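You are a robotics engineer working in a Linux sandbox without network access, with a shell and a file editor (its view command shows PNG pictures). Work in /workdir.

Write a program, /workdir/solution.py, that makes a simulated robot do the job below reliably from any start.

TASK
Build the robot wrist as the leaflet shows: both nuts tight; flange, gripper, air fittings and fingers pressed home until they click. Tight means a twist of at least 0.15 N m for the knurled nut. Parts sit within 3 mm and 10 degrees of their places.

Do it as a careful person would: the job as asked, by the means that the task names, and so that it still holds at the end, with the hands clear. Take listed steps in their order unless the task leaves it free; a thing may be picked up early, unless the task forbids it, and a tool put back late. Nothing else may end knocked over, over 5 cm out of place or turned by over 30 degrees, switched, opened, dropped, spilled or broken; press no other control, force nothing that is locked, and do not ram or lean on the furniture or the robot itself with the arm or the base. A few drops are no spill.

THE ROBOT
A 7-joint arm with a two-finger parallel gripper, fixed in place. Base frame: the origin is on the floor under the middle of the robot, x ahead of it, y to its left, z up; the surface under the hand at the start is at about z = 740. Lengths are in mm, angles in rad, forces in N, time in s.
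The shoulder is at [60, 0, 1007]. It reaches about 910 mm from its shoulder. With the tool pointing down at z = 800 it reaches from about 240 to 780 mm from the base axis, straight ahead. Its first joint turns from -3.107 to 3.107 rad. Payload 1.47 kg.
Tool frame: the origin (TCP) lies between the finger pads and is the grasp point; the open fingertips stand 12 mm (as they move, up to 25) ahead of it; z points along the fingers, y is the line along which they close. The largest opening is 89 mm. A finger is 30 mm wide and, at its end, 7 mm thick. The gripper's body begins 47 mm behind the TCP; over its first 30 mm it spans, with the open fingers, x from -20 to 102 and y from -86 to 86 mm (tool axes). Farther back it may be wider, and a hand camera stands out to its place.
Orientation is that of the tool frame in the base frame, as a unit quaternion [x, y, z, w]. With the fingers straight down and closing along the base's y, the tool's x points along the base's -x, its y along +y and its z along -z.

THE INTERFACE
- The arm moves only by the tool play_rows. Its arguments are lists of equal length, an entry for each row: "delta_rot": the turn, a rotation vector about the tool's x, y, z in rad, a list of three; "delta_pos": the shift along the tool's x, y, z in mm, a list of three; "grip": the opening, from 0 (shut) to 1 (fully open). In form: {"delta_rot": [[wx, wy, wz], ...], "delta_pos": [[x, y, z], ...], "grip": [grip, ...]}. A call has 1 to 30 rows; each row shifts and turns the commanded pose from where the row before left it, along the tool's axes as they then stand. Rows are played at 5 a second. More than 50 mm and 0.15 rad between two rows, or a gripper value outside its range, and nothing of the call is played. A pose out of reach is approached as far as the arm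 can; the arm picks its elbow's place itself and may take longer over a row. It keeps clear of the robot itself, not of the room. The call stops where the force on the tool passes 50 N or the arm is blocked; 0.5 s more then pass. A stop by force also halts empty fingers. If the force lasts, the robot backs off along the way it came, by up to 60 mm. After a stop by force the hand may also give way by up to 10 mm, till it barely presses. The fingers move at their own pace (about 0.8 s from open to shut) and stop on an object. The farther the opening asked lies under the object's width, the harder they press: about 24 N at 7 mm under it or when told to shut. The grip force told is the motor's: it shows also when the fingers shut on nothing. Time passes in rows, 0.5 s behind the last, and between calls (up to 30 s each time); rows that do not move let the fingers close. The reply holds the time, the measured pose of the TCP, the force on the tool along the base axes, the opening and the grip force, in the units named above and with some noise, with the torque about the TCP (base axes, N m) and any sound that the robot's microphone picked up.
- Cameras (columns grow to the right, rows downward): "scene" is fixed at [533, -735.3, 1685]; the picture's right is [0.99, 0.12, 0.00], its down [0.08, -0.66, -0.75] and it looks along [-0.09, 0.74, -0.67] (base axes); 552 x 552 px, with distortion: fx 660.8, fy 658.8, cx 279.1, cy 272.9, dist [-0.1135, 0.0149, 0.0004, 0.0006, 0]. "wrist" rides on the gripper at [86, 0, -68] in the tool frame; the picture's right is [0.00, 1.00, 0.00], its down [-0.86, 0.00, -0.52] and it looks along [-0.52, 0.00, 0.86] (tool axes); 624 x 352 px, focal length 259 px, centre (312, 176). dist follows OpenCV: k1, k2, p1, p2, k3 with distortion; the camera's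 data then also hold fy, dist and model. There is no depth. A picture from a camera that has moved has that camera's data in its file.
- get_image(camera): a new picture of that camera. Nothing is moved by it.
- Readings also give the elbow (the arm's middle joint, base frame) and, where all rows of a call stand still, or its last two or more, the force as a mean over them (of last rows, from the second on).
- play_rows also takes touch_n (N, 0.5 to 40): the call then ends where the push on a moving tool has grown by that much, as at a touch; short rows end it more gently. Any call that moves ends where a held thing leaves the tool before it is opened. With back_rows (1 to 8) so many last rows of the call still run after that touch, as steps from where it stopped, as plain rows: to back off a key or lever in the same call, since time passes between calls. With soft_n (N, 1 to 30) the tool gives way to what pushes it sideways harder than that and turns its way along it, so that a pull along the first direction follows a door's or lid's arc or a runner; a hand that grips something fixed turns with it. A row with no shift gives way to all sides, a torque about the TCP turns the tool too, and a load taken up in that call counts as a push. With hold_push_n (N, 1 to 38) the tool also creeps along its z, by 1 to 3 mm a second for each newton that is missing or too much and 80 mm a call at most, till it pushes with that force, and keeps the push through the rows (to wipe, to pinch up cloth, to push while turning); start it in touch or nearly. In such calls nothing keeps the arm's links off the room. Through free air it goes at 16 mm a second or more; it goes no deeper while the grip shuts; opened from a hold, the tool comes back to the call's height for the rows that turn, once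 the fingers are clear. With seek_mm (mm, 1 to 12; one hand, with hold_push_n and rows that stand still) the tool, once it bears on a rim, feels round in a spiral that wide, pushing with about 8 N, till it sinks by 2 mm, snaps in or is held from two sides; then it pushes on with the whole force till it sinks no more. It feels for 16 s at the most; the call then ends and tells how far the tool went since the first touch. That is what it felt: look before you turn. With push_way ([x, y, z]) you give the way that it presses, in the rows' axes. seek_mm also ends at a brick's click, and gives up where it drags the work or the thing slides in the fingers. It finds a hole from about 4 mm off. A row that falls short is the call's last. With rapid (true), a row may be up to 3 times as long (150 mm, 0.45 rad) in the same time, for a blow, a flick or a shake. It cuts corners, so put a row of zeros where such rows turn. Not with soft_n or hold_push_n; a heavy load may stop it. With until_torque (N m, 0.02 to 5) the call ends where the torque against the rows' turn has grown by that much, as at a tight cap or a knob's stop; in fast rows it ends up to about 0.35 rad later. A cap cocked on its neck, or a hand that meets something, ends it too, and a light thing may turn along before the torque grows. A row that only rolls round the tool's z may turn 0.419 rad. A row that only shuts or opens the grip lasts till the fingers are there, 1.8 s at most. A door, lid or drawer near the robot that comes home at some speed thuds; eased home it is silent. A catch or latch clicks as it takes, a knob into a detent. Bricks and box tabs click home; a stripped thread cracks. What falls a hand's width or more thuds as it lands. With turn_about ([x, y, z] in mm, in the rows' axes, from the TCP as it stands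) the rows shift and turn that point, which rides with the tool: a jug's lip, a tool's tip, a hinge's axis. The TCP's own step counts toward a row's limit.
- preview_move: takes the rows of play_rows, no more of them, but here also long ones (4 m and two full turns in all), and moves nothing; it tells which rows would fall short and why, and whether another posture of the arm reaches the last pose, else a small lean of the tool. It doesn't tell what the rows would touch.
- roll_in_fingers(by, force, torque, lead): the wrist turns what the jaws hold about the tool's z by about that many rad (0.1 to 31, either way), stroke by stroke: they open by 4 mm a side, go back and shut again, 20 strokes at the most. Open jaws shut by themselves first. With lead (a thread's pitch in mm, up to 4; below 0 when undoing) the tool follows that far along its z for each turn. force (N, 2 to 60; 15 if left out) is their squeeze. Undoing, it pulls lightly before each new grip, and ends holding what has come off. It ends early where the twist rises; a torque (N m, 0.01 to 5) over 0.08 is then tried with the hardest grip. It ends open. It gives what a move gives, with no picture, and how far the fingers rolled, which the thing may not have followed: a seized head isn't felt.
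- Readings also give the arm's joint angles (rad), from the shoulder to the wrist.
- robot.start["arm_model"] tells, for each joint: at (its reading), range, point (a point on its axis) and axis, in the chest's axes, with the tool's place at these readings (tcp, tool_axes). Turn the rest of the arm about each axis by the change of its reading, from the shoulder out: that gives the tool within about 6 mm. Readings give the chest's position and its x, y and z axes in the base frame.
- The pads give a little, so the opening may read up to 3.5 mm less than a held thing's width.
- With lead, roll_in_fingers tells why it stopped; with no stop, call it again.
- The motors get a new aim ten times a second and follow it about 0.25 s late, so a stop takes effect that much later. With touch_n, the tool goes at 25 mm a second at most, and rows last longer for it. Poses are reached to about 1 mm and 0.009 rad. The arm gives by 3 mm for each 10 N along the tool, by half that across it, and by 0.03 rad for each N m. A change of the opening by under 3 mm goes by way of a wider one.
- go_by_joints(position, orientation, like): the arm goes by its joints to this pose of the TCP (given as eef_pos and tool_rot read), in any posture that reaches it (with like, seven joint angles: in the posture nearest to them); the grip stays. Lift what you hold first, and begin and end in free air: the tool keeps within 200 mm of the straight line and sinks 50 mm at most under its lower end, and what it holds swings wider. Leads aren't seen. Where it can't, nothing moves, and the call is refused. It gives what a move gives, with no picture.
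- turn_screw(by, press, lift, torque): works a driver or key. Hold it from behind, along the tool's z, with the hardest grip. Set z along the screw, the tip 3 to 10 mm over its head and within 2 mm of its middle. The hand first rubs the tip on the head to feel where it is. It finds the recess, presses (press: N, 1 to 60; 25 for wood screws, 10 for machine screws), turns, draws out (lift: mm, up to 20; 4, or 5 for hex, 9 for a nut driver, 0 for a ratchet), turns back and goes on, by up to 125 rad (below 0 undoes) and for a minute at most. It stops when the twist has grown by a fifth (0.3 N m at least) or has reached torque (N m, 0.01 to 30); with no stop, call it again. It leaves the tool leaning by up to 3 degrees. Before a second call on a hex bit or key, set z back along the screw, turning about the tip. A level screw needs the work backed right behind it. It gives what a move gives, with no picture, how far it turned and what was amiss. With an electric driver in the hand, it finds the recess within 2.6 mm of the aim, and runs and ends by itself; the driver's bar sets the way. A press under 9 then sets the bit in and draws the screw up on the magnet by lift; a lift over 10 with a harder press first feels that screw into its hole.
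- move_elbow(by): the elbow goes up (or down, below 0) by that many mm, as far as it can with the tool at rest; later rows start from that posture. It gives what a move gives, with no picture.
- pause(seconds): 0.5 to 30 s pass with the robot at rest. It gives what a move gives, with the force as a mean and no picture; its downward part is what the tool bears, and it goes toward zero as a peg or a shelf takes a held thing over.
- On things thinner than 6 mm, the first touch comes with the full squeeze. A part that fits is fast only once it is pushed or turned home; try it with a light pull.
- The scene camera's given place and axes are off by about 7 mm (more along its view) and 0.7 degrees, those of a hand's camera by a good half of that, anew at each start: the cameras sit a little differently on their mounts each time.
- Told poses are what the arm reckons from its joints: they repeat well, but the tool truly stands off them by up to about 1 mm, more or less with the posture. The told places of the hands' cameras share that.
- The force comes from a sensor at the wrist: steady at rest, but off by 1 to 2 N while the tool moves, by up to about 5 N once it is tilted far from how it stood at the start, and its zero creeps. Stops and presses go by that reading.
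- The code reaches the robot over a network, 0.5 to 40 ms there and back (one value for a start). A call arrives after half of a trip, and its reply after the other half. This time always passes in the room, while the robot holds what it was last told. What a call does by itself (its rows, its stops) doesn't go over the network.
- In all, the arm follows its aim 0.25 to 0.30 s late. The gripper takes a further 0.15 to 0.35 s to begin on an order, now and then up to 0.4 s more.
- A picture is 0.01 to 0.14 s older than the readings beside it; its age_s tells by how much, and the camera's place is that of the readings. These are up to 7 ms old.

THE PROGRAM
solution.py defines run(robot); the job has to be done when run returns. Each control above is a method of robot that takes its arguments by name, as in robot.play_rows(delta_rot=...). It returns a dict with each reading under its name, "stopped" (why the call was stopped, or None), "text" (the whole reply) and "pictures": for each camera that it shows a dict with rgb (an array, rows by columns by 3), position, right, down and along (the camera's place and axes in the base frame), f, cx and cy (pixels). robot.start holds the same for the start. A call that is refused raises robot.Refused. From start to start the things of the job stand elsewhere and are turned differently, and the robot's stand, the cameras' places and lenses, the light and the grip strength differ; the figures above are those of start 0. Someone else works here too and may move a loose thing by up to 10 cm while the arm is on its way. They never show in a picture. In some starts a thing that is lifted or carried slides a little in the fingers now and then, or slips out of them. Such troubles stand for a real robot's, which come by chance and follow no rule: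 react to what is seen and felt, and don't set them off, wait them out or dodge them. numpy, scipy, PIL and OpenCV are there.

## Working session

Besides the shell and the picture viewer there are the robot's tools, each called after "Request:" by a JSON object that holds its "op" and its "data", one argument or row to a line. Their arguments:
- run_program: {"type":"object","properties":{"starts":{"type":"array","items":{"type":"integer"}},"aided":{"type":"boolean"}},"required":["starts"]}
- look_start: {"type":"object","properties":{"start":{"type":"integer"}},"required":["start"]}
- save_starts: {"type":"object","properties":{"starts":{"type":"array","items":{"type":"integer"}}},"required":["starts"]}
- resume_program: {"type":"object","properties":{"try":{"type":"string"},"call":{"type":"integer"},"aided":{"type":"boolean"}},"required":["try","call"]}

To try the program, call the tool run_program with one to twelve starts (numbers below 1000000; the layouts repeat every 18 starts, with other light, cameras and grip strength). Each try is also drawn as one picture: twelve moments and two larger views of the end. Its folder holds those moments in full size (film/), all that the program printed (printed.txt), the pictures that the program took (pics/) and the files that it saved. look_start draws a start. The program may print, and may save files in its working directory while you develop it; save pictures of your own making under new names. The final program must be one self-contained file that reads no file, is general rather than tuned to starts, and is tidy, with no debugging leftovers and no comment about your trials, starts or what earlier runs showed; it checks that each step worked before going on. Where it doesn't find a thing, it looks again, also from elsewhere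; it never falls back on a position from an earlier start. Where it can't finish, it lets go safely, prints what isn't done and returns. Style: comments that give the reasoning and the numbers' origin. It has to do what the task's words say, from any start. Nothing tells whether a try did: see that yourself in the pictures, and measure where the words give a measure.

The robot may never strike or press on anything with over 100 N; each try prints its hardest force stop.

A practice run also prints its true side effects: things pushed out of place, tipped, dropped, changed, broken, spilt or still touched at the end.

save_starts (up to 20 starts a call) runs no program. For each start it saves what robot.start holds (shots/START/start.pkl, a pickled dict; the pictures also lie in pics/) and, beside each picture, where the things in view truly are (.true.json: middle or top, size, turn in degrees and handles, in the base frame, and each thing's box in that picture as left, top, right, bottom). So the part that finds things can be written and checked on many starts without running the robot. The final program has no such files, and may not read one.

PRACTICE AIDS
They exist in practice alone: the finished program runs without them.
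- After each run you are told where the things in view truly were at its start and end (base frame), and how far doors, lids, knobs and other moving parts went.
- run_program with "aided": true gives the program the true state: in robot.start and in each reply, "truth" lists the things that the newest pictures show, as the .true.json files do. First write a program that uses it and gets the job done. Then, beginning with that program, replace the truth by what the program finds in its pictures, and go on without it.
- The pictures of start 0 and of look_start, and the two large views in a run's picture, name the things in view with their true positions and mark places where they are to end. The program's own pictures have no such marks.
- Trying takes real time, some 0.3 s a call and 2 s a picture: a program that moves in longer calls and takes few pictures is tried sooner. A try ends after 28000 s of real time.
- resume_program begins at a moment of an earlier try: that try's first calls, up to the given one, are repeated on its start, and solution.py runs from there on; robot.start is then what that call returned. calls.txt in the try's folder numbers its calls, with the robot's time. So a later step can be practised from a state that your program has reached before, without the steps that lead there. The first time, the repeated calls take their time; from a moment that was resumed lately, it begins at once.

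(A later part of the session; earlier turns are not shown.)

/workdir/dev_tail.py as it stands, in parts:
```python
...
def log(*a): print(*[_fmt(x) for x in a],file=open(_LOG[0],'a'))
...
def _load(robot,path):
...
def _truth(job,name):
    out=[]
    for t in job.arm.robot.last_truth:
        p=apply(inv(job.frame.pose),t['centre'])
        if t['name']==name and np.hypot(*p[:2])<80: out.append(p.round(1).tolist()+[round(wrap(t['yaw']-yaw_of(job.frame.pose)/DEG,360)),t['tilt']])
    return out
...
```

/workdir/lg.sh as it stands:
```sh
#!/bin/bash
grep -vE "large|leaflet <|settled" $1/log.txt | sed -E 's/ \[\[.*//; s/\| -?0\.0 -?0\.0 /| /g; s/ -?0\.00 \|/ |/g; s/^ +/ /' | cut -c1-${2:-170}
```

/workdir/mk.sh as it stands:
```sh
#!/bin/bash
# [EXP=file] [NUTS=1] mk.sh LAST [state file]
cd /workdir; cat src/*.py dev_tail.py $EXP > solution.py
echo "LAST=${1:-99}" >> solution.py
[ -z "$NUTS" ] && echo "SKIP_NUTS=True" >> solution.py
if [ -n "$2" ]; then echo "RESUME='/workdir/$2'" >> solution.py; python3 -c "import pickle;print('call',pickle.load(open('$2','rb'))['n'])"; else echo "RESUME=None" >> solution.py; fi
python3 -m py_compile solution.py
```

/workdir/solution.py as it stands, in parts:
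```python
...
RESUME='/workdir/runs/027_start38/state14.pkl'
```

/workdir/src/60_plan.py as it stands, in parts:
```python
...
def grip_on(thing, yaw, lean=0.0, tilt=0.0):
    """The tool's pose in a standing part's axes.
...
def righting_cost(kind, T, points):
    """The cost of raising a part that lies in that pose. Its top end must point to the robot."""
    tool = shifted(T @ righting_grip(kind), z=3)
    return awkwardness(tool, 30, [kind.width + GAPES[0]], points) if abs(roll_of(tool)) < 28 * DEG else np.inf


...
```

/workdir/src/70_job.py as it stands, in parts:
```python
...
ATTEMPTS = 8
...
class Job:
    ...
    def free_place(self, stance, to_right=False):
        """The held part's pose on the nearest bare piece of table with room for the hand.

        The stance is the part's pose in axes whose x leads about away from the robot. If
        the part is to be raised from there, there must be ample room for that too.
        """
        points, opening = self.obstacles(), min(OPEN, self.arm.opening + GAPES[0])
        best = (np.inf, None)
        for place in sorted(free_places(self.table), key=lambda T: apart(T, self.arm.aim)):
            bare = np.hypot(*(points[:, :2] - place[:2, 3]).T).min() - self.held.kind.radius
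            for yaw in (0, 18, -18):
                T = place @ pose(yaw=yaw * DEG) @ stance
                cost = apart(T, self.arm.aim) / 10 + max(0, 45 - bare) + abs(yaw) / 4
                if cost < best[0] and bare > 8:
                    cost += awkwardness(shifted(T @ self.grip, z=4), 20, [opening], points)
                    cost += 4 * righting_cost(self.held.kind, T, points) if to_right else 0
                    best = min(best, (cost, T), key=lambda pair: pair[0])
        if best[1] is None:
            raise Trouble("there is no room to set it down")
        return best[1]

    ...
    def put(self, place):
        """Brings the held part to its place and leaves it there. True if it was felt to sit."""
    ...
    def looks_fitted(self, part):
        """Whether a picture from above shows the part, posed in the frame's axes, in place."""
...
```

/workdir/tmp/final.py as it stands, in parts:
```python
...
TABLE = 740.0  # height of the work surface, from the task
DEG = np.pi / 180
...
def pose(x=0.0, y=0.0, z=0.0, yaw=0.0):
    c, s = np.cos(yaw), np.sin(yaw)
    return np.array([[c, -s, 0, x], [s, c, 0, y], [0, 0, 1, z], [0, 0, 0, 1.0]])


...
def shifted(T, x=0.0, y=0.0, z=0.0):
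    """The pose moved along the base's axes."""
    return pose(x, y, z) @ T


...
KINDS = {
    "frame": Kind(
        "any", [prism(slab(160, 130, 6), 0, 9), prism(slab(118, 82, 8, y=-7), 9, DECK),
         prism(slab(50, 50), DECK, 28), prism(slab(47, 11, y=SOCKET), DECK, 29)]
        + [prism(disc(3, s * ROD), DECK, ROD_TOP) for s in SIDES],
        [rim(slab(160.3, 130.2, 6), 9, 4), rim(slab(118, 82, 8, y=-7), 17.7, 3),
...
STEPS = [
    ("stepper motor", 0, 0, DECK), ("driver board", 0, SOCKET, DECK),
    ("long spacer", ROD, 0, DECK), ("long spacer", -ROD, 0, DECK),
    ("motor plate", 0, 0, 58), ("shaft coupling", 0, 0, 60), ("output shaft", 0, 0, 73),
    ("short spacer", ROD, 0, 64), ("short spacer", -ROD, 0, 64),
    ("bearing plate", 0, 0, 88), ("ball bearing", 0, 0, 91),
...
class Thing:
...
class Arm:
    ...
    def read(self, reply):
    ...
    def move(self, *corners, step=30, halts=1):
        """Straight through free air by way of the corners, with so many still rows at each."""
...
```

```bash
cd /workdir && cut -c1-200 runs/030_start38/log.txt; cat > tmp/t8.py <<'EOF'
import glob
exec('\n'.join(open(f).read() for f in sorted(glob.glob('/workdir/src/*.py')))+open('dev_tail.py').read())
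for name in ('short spacer','long spacer','air fitting','gripper body','driver board','knurled nut'):
    kind=KINDS[name].stances[1]
    print(name)
    for yaw in (0,18,25):
        print('  ',yaw,[(r,round(float(righting_cost(kind,pose(60,0,TABLE,1.2)@pose(r)@pose(yaw=np.pi+yaw*DEG),np.zeros((0,3)))),1)) for r in range(420,720,20)])
EOF
python3 tmp/t8.py
```

```text
STEP 14 gripper body call 380 t 1101.00
   seen <-0.13 0.08 -0.00 | 0.0 0.0 0.5> 0.96
   grip: lean 0.00 -0.00 roll -52.42 gape 16.00 room 50.00
      route 4 [75 75]
   gripped 45.90 26.20 [-0.12  0.03 -0.11] <0.31 0.02 0.15 | 0.0 0.1 0.0>
   landing -2.49
      route 21 [ 49  49  49  49  55 118 173]
   frame <-0.03 -0.18 0.00 | 0.0 0.0 -0.0> 1.00
      play 390 8 aim <504.36 335.17 913.40 | -169.3 -60.8 -0.1> err [ 0.34 -0.47 -0.2 ] F [-0.04  0.14 -1.02] [0.0, -0.03, 0.0] 45.90 [0.963, 0.354, -0.365, 1.766, 0.145, 1.047, -0.14] 
      play 391 23 aim <504.36 335.17 878.40 | -169.3 -60.8 -0.1> err [-0.16  0.23  4.2 ] F [-0.6  0.   0.6] [0.06, -0.03, 0.0] 45.90 [0.955, 0.391, -0.349, 1.805, 0.161, 0.972, -0.148] 
   touch [-0.21  0.23  1.2 ] [-0.6  0.   0.6]
      [heard 392] snap
      play 392 5 aim <504.36 335.17 882.60 | -169.3 -60.8 -0.1> err [ 0.24  0.83 -1.2 ] F [-3.96 -1.46 10.11] [-0.11, 0.15, 0.0] 45.90 [0.951, 0.394, -0.346, 1.805, 0.164, 0.969, -0.152] 
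   push 14 {} [-3.96 -1.46 10.11] {'heard': 'snap'}
      play 393 1 aim <504.60 336.00 881.40 | -169.2 -60.6 -0.0> err [-0.3  0.   0. ] F [-0.3   0.03  0.01] [0.01, -0.01, 0.0] 49.60 [0.951, 0.393, -0.346, 1.805, 0.159, 0.97, -0.147] 
      play 394 3 aim <504.60 336.00 924.52 | -169.2 -60.6 -0.0> err [-0.5  -1.1  -8.82] F [-0.2  0.  -0.1] [0.01, -0.03, 0.0] 49.60 [0.949, 0.349, -0.347, 1.763, 0.136, 1.052, -0.134] 
      play 395 2 aim <504.60 336.00 924.52 | -169.2 -60.6 -0.0> err [ 0.   -0.2   0.58] F [ 0.  -0.1 -0.2] [0.03, -0.01, -0.01] 49.60 [0.949, 0.342, -0.347, 1.744, 0.133, 1.077, -0.129] 
      play 396 3 aim <469.94 307.24 924.52 | -169.2 -60.6 -0.0> err [ 0.36 -0.14 -0.42] F [-0.1  0.  -0.2] [0.02, -0.02, 0.0] 88.80 [0.974, 0.192, -0.354, 1.944, 0.08, 1.018, -0.103] 
   frame <-0.07 0.23 -0.00 | 0.0 0.0 0.0> 1.00
   fitted <1.11 -0.40 0.00 | 0.0 0.0 -0.3> 0.77 latched 2
   truth [[0.6, 0.6, 127.0, 0, 0]]
END latched 2 t 1133.30
short spacer
   0 [(420, inf), (440, inf), (460, inf), (480, 1.9), (500, 1.9), (520, 1.9), (540, 1.9), (560, 1.9), (580, 1.9), (600, 1.9), (620, 1.9), (640, 1.9), (660, 1.9), (680, 1.9), (700, 1.9)]
   18 [(420, inf), (440, 1.9), (460, 1.9), (480, 1.9), (500, 1.9), (520, 1.9), (540, 1.9), (560, 1.9), (580, 1.9), (600, 1.9), (620, 1.9), (640, 1.9), (660, 1.9), (680, 1.9), (700, 1.9)]
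   25 [(420, 2.0), (440, 2.0), (460, 2.0), (480, 2.0), (500, 2.0), (520, 2.0), (540, 2.0), (560, 2.0), (580, 2.0), (600, 2.0), (620, 2.0), (640, 2.0), (660, 2.0), (680, 2.0), (700, 2.0)]
long spacer
   0 [(420, inf), (440, inf), (460, inf), (480, 1.9), (500, 1.9), (520, 1.9), (540, 1.9), (560, 1.9), (580, 1.9), (600, 1.9), (620, 1.9), (640, 1.9), (660, 1.9), (680, 1.9), (700, 1.9)]
   18 [(420, inf), (440, 1.9), (460, 1.9), (480, 1.9), (500, 1.9), (520, 1.9), (540, 1.9), (560, 1.9), (580, 1.9), (600, 1.9), (620, 1.9), (640, 1.9), (660, 1.9), (680, 1.9), (700, 1.9)]
   25 [(420, 2.0), (440, 2.0), (460, 2.0), (480, 2.0), (500, 2.0), (520, 2.0), (540, 2.0), (560, 2.0), (580, 2.0), (600, 2.0), (620, 2.0), (640, 2.0), (660, 2.0), (680, 2.0), (700, 2.0)]
air fitting
   0 [(420, inf), (440, inf), (460, inf), (480, 1.9), (500, 1.9), (520, 1.9), (540, 1.9), (560, 1.9), (580, 1.9), (600, 1.9), (620, 1.9), (640, 1.9), (660, 1.9), (680, 1.9), (700, 1.9)]
   18 [(420, inf), (440, 1.9), (460, 1.9), (480, 1.9), (500, 1.9), (520, 1.9), (540, 1.9), (560, 1.9), (580, 1.9), (600, 1.9), (620, 1.9), (640, 1.9), (660, 1.9), (680, 1.9), (700, 1.9)]
   25 [(420, 2.0), (440, 2.0), (460, 2.0), (480, 2.0), (500, 2.0), (520, 2.0), (540, 2.0), (560, 2.0), (580, 2.0), (600, 2.0), (620, 2.0), (640, 2.0), (660, 2.0), (680, 2.0), (700, 2.0)]
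gripper body
   0 [(420, inf), (440, inf), (460, inf), (480, 1.9), (500, 1.9), (520, 1.9), (540, 1.9), (560, 1.9), (580, 1.9), (600, 1.9), (620, 1.9), (640, 1.9), (660, 1.9), (680, 1.9), (700, 1.9)]
   18 [(420, inf), (440, 1.9), (460, 1.9), (480, 1.9), (500, 1.9), (520, 1.9), (540, 1.9), (560, 1.9), (580, 1.9), (600, 1.9), (620, 1.9), (640, 1.9), (660, 1.9), (680, 1.9), (700, 1.9)]
   25 [(420, 2.0), (440, 2.0), (460, 2.0), (480, 2.0), (500, 2.0), (520, 2.0), (540, 2.0), (560, 2.0), (580, 2.0), (600, 2.0), (620, 2.0), (640, 2.0), (660, 2.0), (680, 2.0), (700, 2.0)]
driver board
   0 [(420, inf), (440, inf), (460, inf), (480, 1.9), (500, 1.9), (520, 1.9), (540, 1.9), (560, 1.9), (580, 1.9), (600, 1.9), (620, 1.9), (640, 1.9), (660, 1.9), (680, 1.9), (700, 1.9)]
   18 [(420, inf), (440, 1.9), (460, 1.9), (480, 1.9), (500, 1.9), (520, 1.9), (540, 1.9), (560, 1.9), (580, 1.9), (600, 1.9), (620, 1.9), (640, 1.9), (660, 1.9), (680, 1.9), (700, 1.9)]
   25 [(420, 2.0), (440, 2.0), (460, 2.0), (480, 2.0), (500, 2.0), (520, 2.0), (540, 2.0), (560, 2.0), (580, 2.0), (600, 2.0), (620, 2.0), (640, 2.0), (660, 2.0), (680, 2.0), (700, 2.0)]
knurled nut
   0 [(420, inf), (440, inf), (460, inf), (480, 1.9), (500, 1.9), (520, 1.9), (540, 1.9), (560, 1.9), (580, 1.9), (600, 1.9), (620, 1.9), (640, 1.9), (660, 1.9), (680, 1.9), (700, 1.9)]
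   18 [(420, inf), (440, 1.9), (460, 1.9), (480, 1.9), (500, 1.9), (520, 1.9), (540, 1.9), (560, 1.9), (580, 1.9), (600, 1.9), (620, 1.9), (640, 1.9), (660, 1.9), (680, 1.9), (700, 1.9)]
   25 [(420, 2.0), (440, 2.0), (460, 2.0), (480, 2.0), (500, 2.0), (520, 2.0), (540, 2.0), (560, 2.0), (580, 2.0), (600, 2.0), (620, 2.0), (640, 2.0), (660, 2.0), (680, 2.0), (700, 2.0)]
```

```bash
cd /workdir && python3 - <<'EOF'
s=open('src/70_job.py').read()
old='''                    cost += 4 * righting_cost(self.held.kind, T, points) if to_right else 0
'''
new='''                    if to_right:  # even if it comes to lie a little nearer to the robot
                        cost += 2 * sum(righting_cost(self.held.kind, T @ pose(x), points) for x in (0, 20))
'''
assert old in s
open('src/70_job.py','w').write(s.replace(old,new))
EOF
cat > tmp/e_hang.py <<'EOF'

def run(robot):
    job,k=_load(robot,RESUME); job.arm.robot.n=CALL
    job.arm.read(robot.start); job.arm.aim=job.arm.tool.copy(); job.arm.grip=0
    thing=[t for t in job.loose if t.name=='gripper body'][0]; job.loose.remove(thing)
    job.held=thing; job.grip=grip_on(thing,0)
    name,*place=STEPS[k]; part=Thing(name,pose(yaw=job.twist)@pose(*place))
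    try:
        log('felt',job.put(part.pose)); log(job.looks_fitted(part)); log('   truth',_truth(job,name))
    except Exception: log('FAILED',_tb.format_exc())
CALL=389; ATTEMPTS=2
EOF
EXP=tmp/e_hang.py ./mk.sh 14 runs/027_start38/state14.pkl
```

```text
call 380
```

Request:
{"op": "resume_program", "data": {
  "try": "027_start38",
  "call": 389,
  "aided": true
}}

```text
start 38: the program ran to its end; ended at 1134 s after 8 calls; force stops 0; side effects: none; picture: runs/031_start38/film.png
truly, at the start (base frame, mm): wrist frame middle [506.0, 338.0, 796.0], turned 39.0 degrees; stepper motor middle [240.0, 227.0, 766.0], turned 163.0 degrees; driver board middle [407.0, 514.0, 765.0], turned -56.0 degrees; long spacer middle [156.0, 323.0, 759.0], turned -30.0 degrees; short spacer middle [292.0, 388.0, 752.0], turned -84.0 degrees; long spacer middle [189.0, 288.0, 759.0], turned -163.0 degrees; short spacer middle [244.0, 447.0, 752.0], turned 56.0 degrees; motor plate middle [637.0, 59.0, 755.0], turned -46.0 degrees; bearing plate middle [694.0, 115.0, 756.0], turned -46.0 degrees; shaft coupling middle [405.0, 265.0, 752.0], turned 156.0 degrees; output shaft middle [108.0, 424.0, 759.0], turned 151.0 degrees; ball bearing middle [445.0, 464.0, 763.0], turned -56.0 degrees; knurled nut middle [513.0, 168.0, 747.0], turned 18.0 degrees; knurled nut middle [828.0, 148.0, 747.0], turned -160.0 degrees; tool flange middle [402.0, 181.0, 749.0], turned -126.0 degrees; gripper body middle [161.0, 465.0, 755.0], turned 130.0 degrees
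truly, at the end (base frame, mm): wrist frame middle [504.0, 336.0, 796.0], turned 39.0 degrees; stepper motor middle [501.0, 339.0, 785.0], turned 39.0 degrees; driver board middle [530.0, 304.0, 781.0], turned 39.0 degrees; long spacer middle [468.0, 306.0, 779.0], turned 161.0 degrees; motor plate middle [504.0, 336.0, 801.0], turned 40.0 degrees; bearing plate middle [503.0, 336.0, 832.0], turned 39.0 degrees; knurled nut middle [539.0, 365.0, 842.0], turned 32.0 degrees; knurled nut middle [468.0, 306.0, 842.0], turned -157.0 degrees; gripper body middle [504.0, 336.0, 867.0], turned 40.0 degrees; gripper finger middle [271.0, 568.0, 761.0], turned 118.0 degrees; air fitting middle [301.0, 180.0, 750.0], turned -140.0 degrees; gripper finger middle [415.0, 121.0, 761.0], turned -83.0 degrees; air fitting middle [562.0, 100.0, 750.0], turned -99.0 degrees; wrist parts holder middle [384.0, 498.0, 752.0], turned -56.0 degrees; wrist leaflet middle [783.0, 395.0, 873.0], turned -46.0 degrees; plate rest middle [666.0, 87.0, 746.0], turned -46.0 degrees
```

```bash
cd /workdir && cut -c1-200 runs/031_start38/log.txt
```

```text
   landing -2.49
      route 2 [173]
   frame <-0.20 0.02 -0.00 | 0.0 0.0 -0.0> 1.00
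      [heard 393] snap
   touch [-0.01  0.69  0.16] [ 0.6  0.9 -2.5]
felt True
   frame <0.28 0.02 -0.00 | 0.0 0.0 0.1> 1.00
   fitted <0.67 -0.22 -0.00 | 0.0 0.0 0.0> 0.79 latched 2
True
   truth [[0.4, 0.6, 127.0, 1, 0]]
```

```bash
cd /workdir && ls runs/031_start38/pics/*.png runs/030_start38/pics/*.png; python3 -c "
import cv2,glob,numpy as np
fs=[sorted(glob.glob('runs/030_start38/pics/*wrist.png'))[-2],sorted(glob.glob('runs/031_start38/pics/*wrist.png'))[-2]]
cv2.imwrite('tmp/a.png',np.hstack([cv2.resize(cv2.imread(f)[100:330,220:400],None,fx=2,fy=2,interpolation=cv2.INTER_CUBIC) for f in fs]))"
```

```text
runs/030_start38/pics/431_wrist.png
runs/030_start38/pics/435_wrist.png
runs/030_start38/pics/440_wrist.png
runs/030_start38/pics/448_wrist.png
runs/031_start38/pics/443_wrist.png
runs/031_start38/pics/449_wrist.png
```

View /workdir/tmp/a.png

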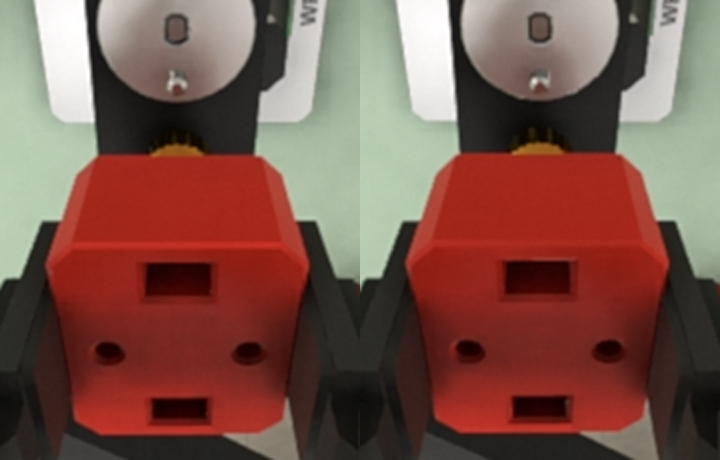

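```bash
cd /workdir && cat > tmp/e_hang2.py <<'EOF'

_take=Job.take; _UP={'stepper motor':19,'shaft coupling':12,'short spacer':15,'gripper body':19,'gripper finger':12}
def take(self,thing,tool,*a,**k):
    up=_UP.pop(thing.name,0)
    _take(self,thing,shifted(tool,z=up),*a,**k)
    if up:
        self.grip=shifted(self.grip,z=-up); log('HUNG',thing.name,up)
        self.arm.move(shifted(self.arm.aim,z=4))
Job.take=take
EOF
EXP=tmp/e_hang2.py ./mk.sh 99
```

```text
(no output)
```

Request:
{"op": "run_program", "data": {
  "starts": [43,44,46],
  "aided": true
}}

```text
start 43: the program ran to its end; ended at 1176 s after 582 calls; force stops 0; side effects: none; picture: runs/032_start43/film.png
truly, at the start (base frame, mm): wrist frame middle [531.0, 464.0, 796.0], turned -55.0 degrees; stepper motor middle [327.0, 317.0, 765.0], turned 43.0 degrees; driver board middle [338.0, 654.0, 765.0], turned -48.0 degrees; long spacer middle [175.0, 638.0, 759.0], turned 157.0 degrees; short spacer middle [197.0, 488.0, 752.0], turned 66.0 degrees; long spacer middle [274.0, 448.0, 759.0], turned -105.0 degrees; short spacer middle [175.0, 771.0, 752.0], turned 176.0 degrees; motor plate middle [547.0, 257.0, 755.0], turned -53.0 degrees; bearing plate middle [611.0, 306.0, 756.0], turned -53.0 degrees; shaft coupling middle [306.0, 399.0, 752.0], turned 48.0 degrees; output shaft middle [259.0, 513.0, 759.0], turned -132.0 degrees; ball bearing middle [382.0, 610.0, 763.0], turned -48.0 degrees; knurled nut middle [413.0, 279.0, 747.0], turned 137.0 degrees; knurled nut middle [581.0, 162.0, 747.0], turned 55.0 degrees; tool flange middle [493.0, 182.0, 749.0], turned 85.0 degrees; gripper body middle [127.0, 566.0, 755.0], turned -27.0 degrees
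truly, at the end (base frame, mm): wrist frame middle [530.0, 464.0, 796.0], turned -55.0 degrees; stepper motor middle [533.0, 466.0, 785.0], turned -56.0 degrees; driver board middle [496.0, 440.0, 781.0], turned -55.0 degrees; motor plate middle [529.0, 464.0, 801.0], turned 125.0 degrees; bearing plate middle [530.0, 464.0, 832.0], turned 125.0 degrees; knurled nut middle [504.0, 501.0, 848.0], turned 141.0 degrees; knurled nut middle [556.0, 426.0, 848.0], turned 78.0 degrees; gripper body middle [530.0, 464.0, 867.0], turned -59.0 degrees; gripper finger middle [520.0, 480.0, 895.0], turned -59.0 degrees; air fitting middle [518.0, 456.0, 886.0], turned 148.0 degrees; gripper finger middle [539.0, 447.0, 895.0], turned -61.0 degrees; air fitting middle [542.0, 471.0, 886.0], turned -20.0 degrees; plate rest middle [579.0, 282.0, 746.0], turned -53.0 degrees; wrist leaflet middle [640.0, 671.0, 873.0], turned -36.0 degrees; wrist parts holder middle [318.0, 636.0, 752.0], turned -49.0 degrees
stepper motor: it stops 19 mm over its seat
shaft coupling: it stops 10 mm over its seat
gripper body: the arm stopped on its way: stopped in row 9: the held thing left the tool; the commanded pose is now the measured one

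start 44: the program ran to its end; ended at 3101 s after 1632 calls; force stops 0; side effects: none; picture: runs/032_start44/film.png
truly, at the start (base frame, mm): wrist frame middle [524.0, 314.0, 796.0], turned 36.0 degrees; stepper motor middle [254.0, 318.0, 765.0], turned 139.0 degrees; driver board middle [471.0, 550.0, 765.0], turned -57.0 degrees; long spacer middle [492.0, 176.0, 759.0], turned -14.0 degrees; short spacer middle [320.0, 331.0, 752.0], turned 72.0 degrees; long spacer middle [313.0, 525.0, 759.0], turned 104.0 degrees; short spacer middle [598.0, 457.0, 752.0], turned -173.0 degrees; motor plate middle [698.0, 178.0, 755.0], turned -66.0 degrees; bearing plate middle [771.0, 210.0, 756.0], turned -66.0 degrees; shaft coupling middle [666.0, 55.0, 752.0], turned -93.0 degrees; output shaft middle [368.0, 204.0, 759.0], turned 6.0 degrees; ball bearing middle [508.0, 500.0, 763.0], turned -57.0 degrees; knurled nut middle [527.0, 141.0, 747.0], turned 126.0 degrees; knurled nut middle [497.0, 95.0, 747.0], turned 17.0 degrees; tool flange middle [382.0, 270.0, 749.0], turned -23.0 degrees; gripper body middle [192.0, 385.0, 755.0], turned 100.0 degrees
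truly, at the end (base frame, mm): wrist frame middle [523.0, 313.0, 796.0], turned 36.0 degrees; stepper motor middle [521.0, 316.0, 785.0], turned 36.0 degrees; driver board middle [547.0, 280.0, 781.0], turned 36.0 degrees; long spacer middle [487.0, 285.0, 779.0], turned -8.0 degrees; short spacer middle [486.0, 286.0, 816.0], turned 48.0 degrees; long spacer middle [560.0, 340.0, 779.0], turned 80.0 degrees; short spacer middle [560.0, 340.0, 816.0], turned 31.0 degrees; motor plate middle [524.0, 313.0, 801.0], turned 37.0 degrees; bearing plate middle [523.0, 313.0, 832.0], turned 36.0 degrees; knurled nut middle [560.0, 340.0, 848.0], turned 133.0 degrees; knurled nut middle [486.0, 285.0, 848.0], turned 39.0 degrees; tool flange middle [523.0, 313.0, 850.0], turned 33.0 degrees; gripper body middle [523.0, 313.0, 867.0], turned 32.0 degrees; gripper finger middle [539.0, 323.0, 895.0], turned 31.0 degrees; air fitting middle [530.0, 300.0, 887.0], turned -160.0 degrees; gripper finger middle [515.0, 308.0, 895.0], turned -165.0 degrees
stepper motor: it stops 19 mm over its seat
shaft coupling: it stops 9 mm over its seat
gripper body: the arm stopped on its way: stopped in row 10: the held thing left the tool; the commanded pose is now the measured one
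gripper finger: the arm stopped on its way: stopped in row 6: the held thing left the tool; the commanded pose is now the measured one
gripper finger: it stops 21 mm over its seat
gripper finger: it stops 19 mm over its seat
gripper finger: the arm stopped on its way: it fell short
gripper finger: the arm stopped on its way: it fell short
gripper finger: the arm stopped on its way: it fell short
gripper finger: the arm stopped on its way: it fell short
gripper finger: the arm stopped on its way: it fell short

start 46: the program ran to its end; ended at 1289 s after 628 calls; force stops 0; side effects: none; picture: runs/032_start46/film.png
truly, at the start (base frame, mm): wrist frame middle [613.0, 194.0, 796.0], turned 50.0 degrees; stepper motor middle [500.0, 244.0, 765.0], turned 36.0 degrees; driver board middle [443.0, 489.0, 765.0], turned -38.0 degrees; long spacer middle [479.0, 615.0, 759.0], turned 6.0 degrees; short spacer middle [592.0, 334.0, 752.0], turned -86.0 degrees; long spacer middle [400.0, 281.0, 759.0], turned 68.0 degrees; short spacer middle [150.0, 404.0, 752.0], turned 58.0 degrees; motor plate middle [687.0, -9.0, 755.0], turned -35.0 degrees; bearing plate middle [733.0, 56.0, 756.0], turned -35.0 degrees; shaft coupling middle [489.0, 346.0, 752.0], turned -27.0 degrees; output shaft middle [226.0, 487.0, 759.0], turned -43.0 degrees; ball bearing middle [494.0, 454.0, 763.0], turned -38.0 degrees; knurled nut middle [487.0, 89.0, 747.0], turned -139.0 degrees; knurled nut middle [772.0, -114.0, 747.0], turned 4.0 degrees; tool flange middle [606.0, -51.0, 749.0], turned 70.0 degrees; gripper body middle [356.0, 357.0, 755.0], turned -149.0 degrees
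truly, at the end (base frame, mm): wrist frame middle [612.0, 193.0, 796.0], turned 51.0 degrees; motor plate middle [612.0, 193.0, 801.0], turned 51.0 degrees; bearing plate middle [612.0, 193.0, 832.0], turned 51.0 degrees; knurled nut middle [583.0, 157.0, 848.0], turned 40.0 degrees; plate rest middle [710.0, 24.0, 746.0], turned -35.0 degrees; wrist parts holder middle [426.0, 467.0, 752.0], turned -37.0 degrees
stepper motor: it stops 18 mm over its seat
shaft coupling: it stops 6 mm over its seat
gripper finger: the fingers shut to 0.0 mm
```

```bash
cd /workdir; ./lg.sh runs/032_start44 150 | sed -n '/STEP 17/,$p' | grep -vE "route|true " | head -150
```

```text
STEP 17 gripper finger call 576 t 1197.60
 seen <-0.06 -0.79 | -9.9> 0.67
 grip: lean 0.00 -0.00 roll -17.82 gape 16.00 room 32.35
 gripped 17.90 27.50 [ 0.66 -1.05  1.04] <-0.30 0.57 0.35 | 0.1 -0.2 0.1>
HUNG gripper finger 12
 landing 2.47
 frame <-1.07 0.04 | -0.0> 0.97
 [stopped 587] stopped in row 6: the held thing left the tool; the commanded pose is now the measured one
TROUBLE gripper finger the arm stopped on its way: stopped in row 6: the held thing left the tool; the commanded pose is now the measured one <527.20 
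STOCK missing ['gripper finger'] strays [] moved [] least 1.00 cpu 89
 pressed [ 0.24  0.33 -4.01] 4
 seen <0.48 -0.02 | 24.3> 0.79
 grip: lean 0.00 -0.00 roll 41.94 gape 16.00 room 50.00
 gripped 18.30 27.40 [ 0.6  -1.01  1.01] <0.42 -0.12 0.05 | -0.1 -0.1 0.2>
 landing 2.37
 frame <-0.63 -0.02 | -0.1> 0.98
 touch [-0.24  0.44 25.  ] [ 1.1 -1.2  2.6]
 [heard 640] pop, pop
 push 8 {'seek_mm': 2.5} [ 1.17 -0.98  8.43] {'the tool went since the first touch': [-2.1, 2.0, -3.0], 'heard': 'pop, pop'}
 now [-0.5   2.31 20.8 ]
 touch [ 0.51  0.34 21.4 ] [ 1.  -0.9  3.2]
 touch [-0.    0.58 21.5 ] [ 1.  -1.2  3.2]
TROUBLE gripper finger it stops 21 mm over its seat <538.70 323.50 945.70 | -174.8 -42.3 -0.2> 1315.40
 touch [1.16 0.46 0.1 ] [ 0.6 -1.2  1.5]
STOCK missing ['gripper finger'] strays [] moved [('gripper finger', 0, array([580., 208.]))] least 0.74 cpu 97
 searched gripper finger <522.15 308.11 835.70 | 20.6> off 5.23 ['s1 z96 1/0.00', 's3 z96 1/0.00', 's2 z96 1/0.00', 's0 z96 1/0.00'] cpu 108
 searched gripper finger <500.69 654.99 740.00 | 157.5> off 131.79 ['s0 z0 15/0.01', 's3 z0 15/0.01', 's2 z0 12/0.01', 's1 z0 9/0.00'] cpu 113
 searched gripper finger <780.57 180.77 740.00 | 21.2> off 51.15 ['s2 z0 0/0.00', 's1 z0 -3/-0.00', 's3 z0 -147/-0.13', 's0 z0 -238/-0.20'] cpu 116
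 searched gripper finger <333.76 46.10 740.00 | -51.4> off 85.23 ['s1 z0 0/0.00', 's2 z0 0/0.00', 's3 z0 0/0.00', 's0 z0 0/0.00'] cpu 118
 searched gripper finger <179.51 207.61 740.00 | -174.9> off 82.15 ['s1 z0 0/0.00', 's2 z0 0/0.00', 's3 z0 0/0.00', 's0 z0 0/0.00'] cpu 121
 searched gripper finger <497.32 -95.26 740.00 | 123.4> off 68.07 ['s1 z0 0/0.00', 's2 z0 0/0.00', 's3 z0 0/0.00', 's0 z0 0/0.00'] cpu 124
 searched gripper finger <22.16 369.12 740.00 | 0.0> off 81.68 ['s1 z0 0/0.00', 's2 z0 0/0.00', 's3 z0 0/0.00', 's0 z0 0/0.00'] cpu 126
 examined gripper finger <580.90 208.45 740.00 | 8.6> off 0.85 ['s0 z0 5181/0.73', 's3 z0 4841/0.66', 's1 z0 2904/0.31', 's2 z0 2545/0.30'] cpu 129
 seen <-0.36 -0.03 | 20.8> 0.66
 grip: lean 0.00 -0.00 roll -7.52 gape 16.00 room 16.82
 gripped 19.10 28.50 [ 0.76 -1.55  0.8 ] <0.35 -0.30 -0.15 | -0.1 -0.0 0.0>
 landing 2.37
 frame <-0.49 -0.11 | -0.1> 0.98
 touch [ 1.13  0.25 21.2 ] [ 1.3 -1.4  0.9]
 push 8 {'seek_mm': 2.5} [ 2.37 -0.82  8.33] {'the tool went since the first touch': [1.9, 1.5, -2.4]}
 now [ 3.33  2.5  18.6 ]
 touch [ 0.48  0.27 20.6 ] [ 0.7 -1.5  1.8]
 push 8 {'seek_mm': 2.5} [ 1.69 -1.06  8.38] {'the tool went since the first touch': [0.5, 2.8, -0.6]}
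 now [ 1.65  3.5  19.6 ]
 touch [ 0.53 -0.08 20.1 ] [ 0.9 -1.3  1.5]
 push 8 {'seek_mm': 2.5} [ 1.87 -1.05  8.32] {'the tool went since the first touch': [-0.8, -2.5, -0.3]}
 now [ 0.2  -2.39 19.4 ]
TROUBLE gripper finger it stops 19 mm over its seat <538.70 320.40 943.80 | -175.1 -41.0 -0.7> 1685.00
 touch [ 0.2  -0.02 -0.4 ] [ 0.8 -1.5  1.5]
STOCK missing ['gripper finger'] strays [] moved [('gripper finger', 0, array([580., 208.]))] least 0.86 cpu 135
 searched gripper finger <523.63 323.68 835.70 | 31.8> off 10.35 ['s2 z96 4/0.00', 's1 z96 4/0.00', 's3 z96 4/0.00', 's0 z96 3/0.00'] cpu 141
 searched gripper finger <491.25 654.98 740.00 | -116.5> off 128.28 ['s2 z0 19/0.01', 's0 z0 18/0.01', 's3 z0 18/0.01', 's1 z0 13/0.01'] cpu 146
 searched gripper finger <766.62 248.97 740.00 | 21.2> off 64.15 ['s2 z0 -0/-0.00', 's1 z0 -4/-0.00', 's3 z0 -156/-0.14', 's0 z0 -261/-0.23'] cpu 148
 searched gripper finger <338.41 61.60 740.00 | -51.4> off 71.76 ['s1 z0 0/0.00', 's2 z0 0/0.00', 's3 z0 0/0.00', 's0 z0 0/0.00'] cpu 150
 searched gripper finger <188.81 207.61 740.00 | -51.4> off 75.31 ['s1 z0 0/0.00', 's2 z0 0/0.00', 's3 z0 0/0.00', 's0 z0 0/0.00'] cpu 152
 searched gripper finger <492.67 -106.11 740.00 | -42.4> off 78.66 ['s2 z0 0/0.00', 's1 z0 0/0.00', 's0 z0 0/0.00', 's3 z0 0/0.00'] cpu 154
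 searched gripper finger <25.26 364.47 740.00 | 0.0> off 82.15 ['s1 z0 0/0.00', 's2 z0 0/0.00', 's0 z0 0/0.00', 's3 z0 0/0.00'] cpu 157
 examined gripper finger <581.50 208.45 740.00 | 25.7> off 1.34 ['s0 z0 6475/0.75', 's3 z0 5948/0.64', 's1 z0 3074/0.30', 's2 z0 2930/0.31'] cpu 160
 seen <-0.25 0.28 | -0.9> 0.68
 grip: lean 0.00 -0.00 roll -3.01 gape 16.00 room 16.25
 gripped 17.90 27.20 [ 0.2  -1.72  0.65] <0.09 0.15 -0.15 | 0.0 -0.1 -0.1>
 landing 2.35
 frame <-0.63 -0.25 | -0.2> 0.93
 touch [ 0.67  0.95 20.  ] [ 0.3 -1.8  1.6]
 [heard 992] snap
 push 8 {'seek_mm': 2.5} [ 0.66 -1.51  5.01] {'stopped': 'stopped in row 5: it sank and bears again, or is held from two sides; ', 'the tool went sinc
 now [1.23 0.66 0.  ]
 push 14 {} [-0.1  -1.86 10.09] {}
 frame <0.56 -0.06 | 0.0> 1.00
 fitted <-0.39 0.04 | -3.3> 0.71 latched 3
 push 12 {} [ 0.96 -1.52  8.97] {}
 [heard 1005] pop
 push 25 {} [ 2.25 -0.65 20.7 ] {'heard': 'pop'}
 pressed [ 5.25  3.56 -1.01] 2
TROUBLE gripper finger the arm stopped on its way: it fell short <542.30 325.00 942.90 | -172.9 -48.7 -1.1> 2012.10
STOCK missing ['gripper finger', 'gripper finger'] strays [] moved [] least 1.00 cpu 166
 searched gripper finger <531.52 318.92 835.70 | -113.1> off 10.42 ['s1 z96 2/0.00', 's0 z96 2/0.00', 's2 z96 2/0.00', 's3 z96 2/0.00'] cpu 174
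 searched gripper finger <505.35 653.38 740.00 | 137.6> off 132.36 ['s2 z0 11/0.00', 's0 z0 9/0.00', 's3 z0 8/0.00', 's1 z0 7/0.00'] cpu 179
 searched gripper finger <698.42 217.97 740.00 | 21.2> off 40.14 ['s2 z0 -1/-0.00', 's1 z0 -3/-0.00', 's3 z0 -169/-0.15', 's0 z0 -265/-0.24'] cpu 181
 searched gripper finger <329.11 53.85 740.00 | -82.3> off 83.85 ['s1 z0 0/0.00', 's2 z0 0/0.00', 's3 z0 0/0.00', 's0 z0 0/0.00'] cpu 184
 searched gripper finger <188.81 199.86 740.00 | 133.7> off 80.97 ['s1 z0 0/0.00', 's2 z0 0/0.00', 's3 z0 0/0.00', 's0 z0 0/0.00'] cpu 186
 searched gripper finger <508.17 -126.26 740.00 | -51.4> off 84.77 ['s1 z0 0/0.00', 's2 z0 0/0.00', 's0 z0 0/0.00', 's3 z0 0/0.00'] cpu 188
 searched gripper finger <20.61 364.47 740.00 | -20.6> off 85.74 ['s1 z0 0/0.00', 's2 z0 0/0.00', 's3 z0 0/0.00', 's0 z0 0/0.00'] cpu 190
 push 12 {} [ 0.62 -0.99  9.1 ] {}
 push 25 {} [ 1.87 -0.39 20.76] {}
 pressed [ 5.26  3.46 -1.01] 2
TROUBLE gripper finger the arm stopped on its way: it fell short <541.70 325.60 943.20 | 173.0 49.1 1.1> 2282.80
STOCK missing ['gripper finger', 'gripper finger'] strays [] moved [] least 1.00 cpu 194
 searched gripper finger <554.56 284.88 749.00 | 90.0> off 42.82 ['s3 z9 1/0.00', 's0 z9 1/0.00', 's1 z96 1/0.00', 's2 z96 0/0.00'] cpu 201
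 searched gripper finger <498.97 655.09 740.00 | 0.0> off 131.16 ['s3 z0 26/0.01', 's0 z0 26/0.01', 's2 z0 25/0.02', 's1 z0 23/0.01'] cpu 204
 searched gripper finger <766.62 248.97 740.00 | 21.2> off 64.15 ['s2 z0 -0/-0.00', 's1 z0 -9/-0.01', 's3 z0 -136/-0.13', 's0 z0 -221/-0.19'] cpu 206
 searched gripper finger <343.06 39.90 740.00 | -102.9> off 83.33 ['s1 z0 0/0.00', 's2 z0 0/0.00', 's0 z0 0/0.00', 's3 z0 0/0.00'] cpu 208
 searched gripper finger <188.81 202.96 740.00 | -10.3> off 78.66 ['s1 z0 0/0.00', 's2 z0 0/0.00', 's3 z0 0/0.00', 's0 z0 0/0.00'] cpu 210
 searched gripper finger <494.22 -101.46 740.00 | -30.9> off 74.41 ['s1 z0 0/0.00', 's2 z0 0/0.00', 's0 z0 0/0.00', 's3 z0 0/0.00'] cpu 212
 searched gripper finger <22.16 364.47 740.00 | 10.3> off 84.53 ['s1 z0 0/0.00', 's2 z0 0/0.00', 's3 z0 0/0.00', 's0 z0 0/0.00'] cpu 215
 push 12 {} [ 0.63 -0.65  8.93] {}
 push 25 {} [ 1.8   0.18 20.61] {}
 pressed [ 5.27  3.31 -1.01] 2
TROUBLE gripper finger the arm stopped on its way: it fell short <541.70 325.40 943.10 | 173.2 49.1 1.1> 2549.60
STOCK missing ['gripper finger', 'gripper finger'] strays [] moved [] least 1.00 cpu 221
 searched gripper finger <523.61 317.42 835.70 | 0.0> off 4.22 ['s1 z96 0/0.00', 's2 z96 0/0.00', 's0 z96 0/0.00', 's3 z96 0/0.00'] cpu 231
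 searched gripper finger <499.06 647.22 740.00 | 127.1> off 124.09 ['s2 z0 23/0.01', 's1 z0 22/0.01', 's0 z0 20/0.01', 's3 z0 20/0.01'] cpu 235
 searched gripper finger <699.97 217.97 740.00 | 21.2> off 38.87 ['s2 z0 0/0.00', 's1 z0 -1/-0.00', 's3 z0 -170/-0.15', 's0 z0 -249/-0.21'] cpu 238
 searched gripper finger <343.06 47.65 740.00 | 82.3> off 77.53 ['s1 z0 0/0.00', 's2 z0 0/0.00', 's3 z0 0/0.00', 's0 z0 0/0.00'] cpu 240
 searched gripper finger <184.16 207.61 740.00 | -123.4> off 78.66 ['s1 z0 0/0.00', 's2 z0 0/0.00', 's0 z0 0/0.00', 's3 z0 0/0.00'] cpu 242
 searched gripper finger <488.02 -110.76 740.00 | -174.9> off 85.23 ['s1 z0 0/0.00', 's2 z0 0/0.00', 's0 z0 0/0.00', 's3 z0 0/0.00'] cpu 244
 searched gripper finger <36.11 381.52 740.00 | 0.0> off 63.11 ['s3 z0 0/0.00', 's2 z0 0/0.00', 's1 z0 0/0.00', 's0 z0 0/0.00'] cpu 245
 push 12 {} [ 0.98 -0.43  8.98] {}
 push 25 {} [ 2.36  0.18 20.59] {}
 pressed [ 4.91  3.22 -0.91] 2
TROUBLE gripper finger the arm stopped on its way: it fell short <541.20 325.60 944.20 | -173.0 -49.1 -1.4> 2824.10
STOCK missing ['gripper finger', 'gripper finger'] strays [] moved [] least 1.00 cpu 252
 searched gripper finger <526.67 326.83 835.70 | 10.6> off 14.01 ['s2 z96 1/0.00', 's3 z96 1/0.00', 's1 z96 1/0.00', 's0 z96 1/0.00'] cpu 262
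 searched gripper finger <503.63 654.93 740.00 | 45.0> off 133.08 ['s0 z0 16/0.01', 's3 z0 15/0.01', 's2 z0 12/0.01', 's1 z0 9/0.00'] cpu 267
 searched gripper finger <763.52 247.42 740.00 | 21.2> off 61.19 ['s2 z0 -0/-0.00', 's1 z0 -3/-0.00', 's3 z0 -171/-0.14', 's0 z0 -263/-0.24'] cpu 270
 searched gripper finger <347.71 50.75 740.00 | 154.3> off 72.09 ['s1 z0 0/0.00', 's2 z0 0/0.00', 's3 z0 0/0.00', 's0 z0 0/0.00'] cpu 272
 searched gripper finger <188.81 207.61 740.00 | 20.6> off 75.31 ['s1 z0 0/0.00', 's2 z0 0/0.00', 's3 z0 0/0.00', 's0 z0 0/0.00'] cpu 275
 searched gripper finger <478.72 -41.01 740.00 | -30.9> off 72.82 ['s1 z0 0/0.00', 's2 z0 0/0.00', 's0 z0 0/0.00', 's3 z0 0/0.00'] cpu 277
 searched gripper finger <34.56 358.27 740.00 | 31.8> off 79.81 ['s2 z0 0/0.00', 's1 z0 0/0.00', 's0 z0 0/0.00', 's3 z0 0/0.00'] cpu 279
 push 12 {} [ 1.23 -0.26  9.21] {}
 push 25 {} [ 2.45  0.37 20.73] {}
 pressed [ 4.86  2.79 -1.01] 2
TROUBLE gripper finger the arm stopped on its way: it fell short <541.40 325.40 943.20 | -172.9 -49.5 -1.4> 3100.70
FAILED Traceback (most recent call last):
 File "solution.py", line 2183, in run
 job.step(*STEPS[k])
 ~~~~~~~~^^^^^^^^^^^
 File "solution.py", line 2061, in step
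 self.persist(name, self.add, name, *place)
 ~~~~~~~~~~~~^^^^^^^^^^^^^^^^^^^^^^^^^^^^^^
 File "solution.py", line 2058, in persist
 raise Trouble(f"the {name} could not be fitted")
<run_path>.Trouble: the gripper finger could not be fitted
```

```bash
cd /workdir && tail -5 runs/032_start46/log.txt | cut -c1-200; ./lg.sh runs/032_start46 150 | sed -n '/STEP 17/,$p' | grep -vE "route" | head -50; ./lg.sh runs/032_start43 150 | sed -n '/STEP 0/,/STEP 1 /p' | grep -vE "route" | head -60
```

```text
      now [ 0.09 -0.76  0.5 ]
   frame <-0.39 -0.41 -0.00 | 0.0 0.0 -0.0> 1.00
   fitted <0.12 -0.36 -0.00 | 0.0 0.0 -0.6> 0.77 latched 6
   truth []
END latched 6 t 1284.70
STEP 17 gripper finger call 507 t 1067.60
 seen <-0.36 0.60 | 5.4> 0.87
 grip: lean 0.00 -0.00 roll 62.60 gape 16.00 room 50.00
 gripped 0.00 21.90 [ 0.04 -1.39  4.75] <0.41 -1.62 -3.95 | 0.1 0.3 0.2>
TROUBLE gripper finger the fingers shut to 0.0 mm <378.70 249.90 806.20 | -175.8 38.5 -0.5> 1080.80
STOCK missing [] strays [] moved [('gripper finger', 2, array([388., 268.]))] least 0.79 cpu 82
 examined gripper finger <387.19 267.55 740.00 | 64.7> off 0.60 ['s2 z0 7135/0.70', 's1 z0 6896/0.65', 's3 z0 4258/0.31', 's0 z0 3706/0.29'] cpu 84
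 grip: lean 0.00 -0.00 roll -25.45 gape 16.00 room 50.00
 ground [-0.79  0.45 -2.34] [ 0.7 -0.9  1.4]
 gripped 13.20 27.80 [ 0.49 -1.01  1.13] <0.02 -0.77 1.54 | -0.1>
 touch [-0.49 -0.7   0.3 ] [ 0.4 -1.1  1.5]
 examined gripper finger <420.50 298.92 740.00 | -121.3> off 1.70 ['s2 z0 7256/0.68', 's1 z0 6966/0.61', 's3 z0 4423/0.31', 's0 z0 3891/0.29'] cpu 86
 grip: lean 60.00 -0.00 roll -19.61 gape 16.00 room 50.00
 ground [-0.16  0.22 -1.86] [ 0.1 -1.4  1. ]
 gripped 13.20 28.00 [-0.26 -1.    0.38] <-0.51 -0.13 0.64 | -0.1 0.1 -0.2>
 touch [0.28 0.2  0.66] [ 0.1 -1.2  1.3]
 examined gripper finger <398.02 281.56 740.00 | 128.6> off 0.85 ['s0 z0 6948/0.75', 's3 z0 6375/0.65', 's2 z0 2972/0.32', 's1 z0 2602/0.26'] cpu 88
 seen <-0.40 -0.06 | 1.2> 0.94
 seen <0.45 0.33 | 0.2> 0.83
 grip: lean 0.00 -0.00 roll 89.77 gape 16.00 room 50.00
 gripped 18.00 27.90 [ 0.63 -1.14  0.6 ] <0.02 -0.15 -0.95 | -0.1 0.0 0.2>
 landing -30.60
 frame <0.41 0.30 | -0.1> 1.00
 [heard 605] snap
 touch [ 0.13 -0.   -0.3 ] [ 0.4 -1.   0.2]
 frame <0.01 0.15 | -0.0> 1.00
 fitted <0.12 -0.43 | 0.4> 0.94 latched 5
 truth []
STEP 18 gripper finger call 609 t 1253.30
 seen <0.30 0.06 | -17.3> 0.90
 grip: lean 0.00 -0.00 roll -69.96 gape 16.00 room 31.04
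 gripped 18.00 27.90 [ 0.36 -0.97  0.53] <0.25 -0.25 -0.05 | 0.1>
 landing -32.39
 frame <0.49 -0.05 | 0.0> 1.00
 touch [0.44 0.3  7.1 ] [ 0.1 -1.   0.9]
 [heard 621] snap
 push 8 {'seek_mm': 2.5} [-1.18 -2.04  5.8 ] {'stopped': 'stopped in row 5: it sank and bears again, or is held from two sides; ', 'the tool went sinc
 now [ 0.09 -0.76  0.5 ]
 frame <-0.39 -0.41 | -0.0> 1.00
 fitted <0.12 -0.36 | -0.6> 0.77 latched 6
 truth []
END latched 6 t 1284.70
STEP 0 stepper motor call 0 t 0.00
mount [ 1.   -2.54 -9.36] [ 0.16 -0.31 -0.02] 0.91
STOCK missing [] strays [] moved [] least 0.51 cpu 25
 seen <1.13 -0.45 | 3.2> 0.77
 plug [0.27 0.25 0.04  nan]
 grip: lean 0.00 -0.00 roll 6.17 gape 16.00 room 40.71
 gripped 42.10 27.90 [-0.34  0.54  0.41] <0.03 -0.26 -0.08 | -0.1 -0.0 0.1>
HUNG stepper motor 19
 landing 100.11
 frame <0.17 -0.12 | -0.1> 0.92
 touch [ 0.29  0.32 19.1 ] [-0.1  0.5 -1.4]
 push 8 {'seek_mm': 2.5} [ 1.7  -0.78  5.18] {'the tool went since the first touch': [-2.9, -0.9, 0.4]}
 now [-1.46  0.53 19.22]
 touch [-0.39  0.8  19.2 ] [-0.5  0.5 -1.8]
 push 8 {'seek_mm': 2.5} [ 1.07 -0.05  5.16] {'the tool went since the first touch': [-3.0, -1.2, 0.6]}
 now [-1.71  0.29 19.54]
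 touch [-0.72  0.26 19.1 ] [-0.6  0.4 -2.2]
 push 8 {'seek_mm': 2.5} [-0.11 -2.1   4.92] {'the tool went since the first touch': [-1.3, 0.4, 0.2]}
 now [-1.17  0.5  19.21]
TROUBLE stepper motor it stops 19 mm over its seat <529.30 464.70 817.80 | 160.3 -80.6 1.3> 172.70
 touch [ 0.36  0.5  18.9 ] [-0.6  0.7 -1.6]
STOCK missing [] strays [] moved [('stepper motor', 0, array([440., 371.]))] least 0.67 cpu 40
 examined stepper motor <440.64 370.08 740.00 | -44.6> off 0.85 ['s0 z0 27667/0.65', 's2 z0 26382/0.57', 's1 z0 26189/0.58', 's3 z0 25968/0.58'] cpu 4
 true stepper motor [-3.93  0.22 26.  ] z 26.00 yaw 44.00 tilt 0
 seen <-0.47 0.37 | -1.2> 0.79
 plug [0.27 0.04 0.27  nan]
 seen <-0.90 -0.51 | -0.0> 0.86
 grip: lean 0.00 -0.00 roll 0.08 gape 16.00 room 21.23
 gripped 41.60 27.30 [-0.4   0.32  0.24] <-0.10 0.16 -0.58 | -0.0 0.1 0.1>
 landing 99.62
 frame <0.22 -0.17 | 0.1> 0.98
 touch [-0.    0.22 -0.2 ] [-0.4  1.4 -1.7]
 frame <-0.04 0.20 | -0.3> 0.98
 fitted <-0.16 -0.64 | 0.1> 0.83 latched 0
 truth
STEP 1 driver board call 145 t 292.60
```

```bash
cd /workdir && cat mkfinal.py && python3 mkfinal.py && awk 'length>110{print FILENAME": "FNR": "length": "$0}' solution.py; grep -n "log\b\|log(\|show(\|dev\b\|trial\|start [0-9]" solution.py | grep -v "np.log" | head -20; wc -l solution.py
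```

```text
import glob,re,ast,sys
out=[]
for p in sorted(glob.glob('src/*.py')):
    for l in open(p).read().split('\n')[:-1]:
        t=l.strip()
        if t.startswith(('log(','show(','log_stock(','log_examined(')) or t.endswith('# dev'): continue
        out.append(l.replace('except self.robot.Refused as why:','except self.robot.Refused:'))
s='\n'.join(out).rstrip()+'\n'
open(sys.argv[1] if len(sys.argv)>1 else 'solution.py','w').write(s)
tree=ast.parse(s)
names=[n.id for n in ast.walk(tree) if isinstance(n,ast.Name) and isinstance(n.ctx,ast.Load)]+[n.attr for n in ast.walk(tree) if isinstance(n,ast.Attribute) and isinstance(n.ctx,ast.Load)]
for n in ast.walk(tree):
    if isinstance(n,(ast.FunctionDef,ast.ClassDef)) and n.name not in names and not n.name.startswith('__'): print('unused def',n.name)
    if isinstance(n,ast.FunctionDef):
        loads={m.id for m in ast.walk(n) if isinstance(m,ast.Name) and isinstance(m.ctx,ast.Load)}
        for m in ast.walk(n):
            if isinstance(m,ast.Name) and isinstance(m.ctx,ast.Store) and m.id not in loads and m.id!='_': print('unused var',n.name,m.id)
        for a in n.args.args:
            if a.arg not in loads and a.arg!='self': print('unused arg',n.name,a.arg)
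    if isinstance(n,ast.Attribute) and isinstance(n.ctx,ast.Store) and n.attr not in names: print('unused attr',n.attr)
for n in tree.body:
    if isinstance(n,ast.Assign):
        for m in ast.walk(n):
            if isinstance(m,ast.Name) and isinstance(m.ctx,ast.Store) and m.id not in names: print('unused global',m.id)
print(len(out),'lines; longest',max(map(len,out)),'over 110:',sum(len(l)>110 for l in out))
unused def run
2058 lines; longest 113 over 110: 3
solution.py: 933: 111:             self.layers.append(Layer(view.camera[:3, 3], tones, filled, np.uint8(seen & ~glare), seen & glare))
solution.py: 1576: 113:         before = [thing for thing in self.loose if not (thing.moved or thing.kind.fall or thing in self.refuted)]
solution.py: 1626: 111:         found, share = locate(views[0], kind, thing.pose, 9, 8 * DEG if known else np.pi / (4 if motor else 2))
788:# The way in which a colour differs from the table's, in the plane of log(R/G), log(B/G).
1068:        trials, guesses = [], []
1088:                    trials.append((trust * share * worth / most, patch, t))
1094:        for score, patch, thing in sorted(trials, key=lambda t: -t[0]):
2058 solution.py
```

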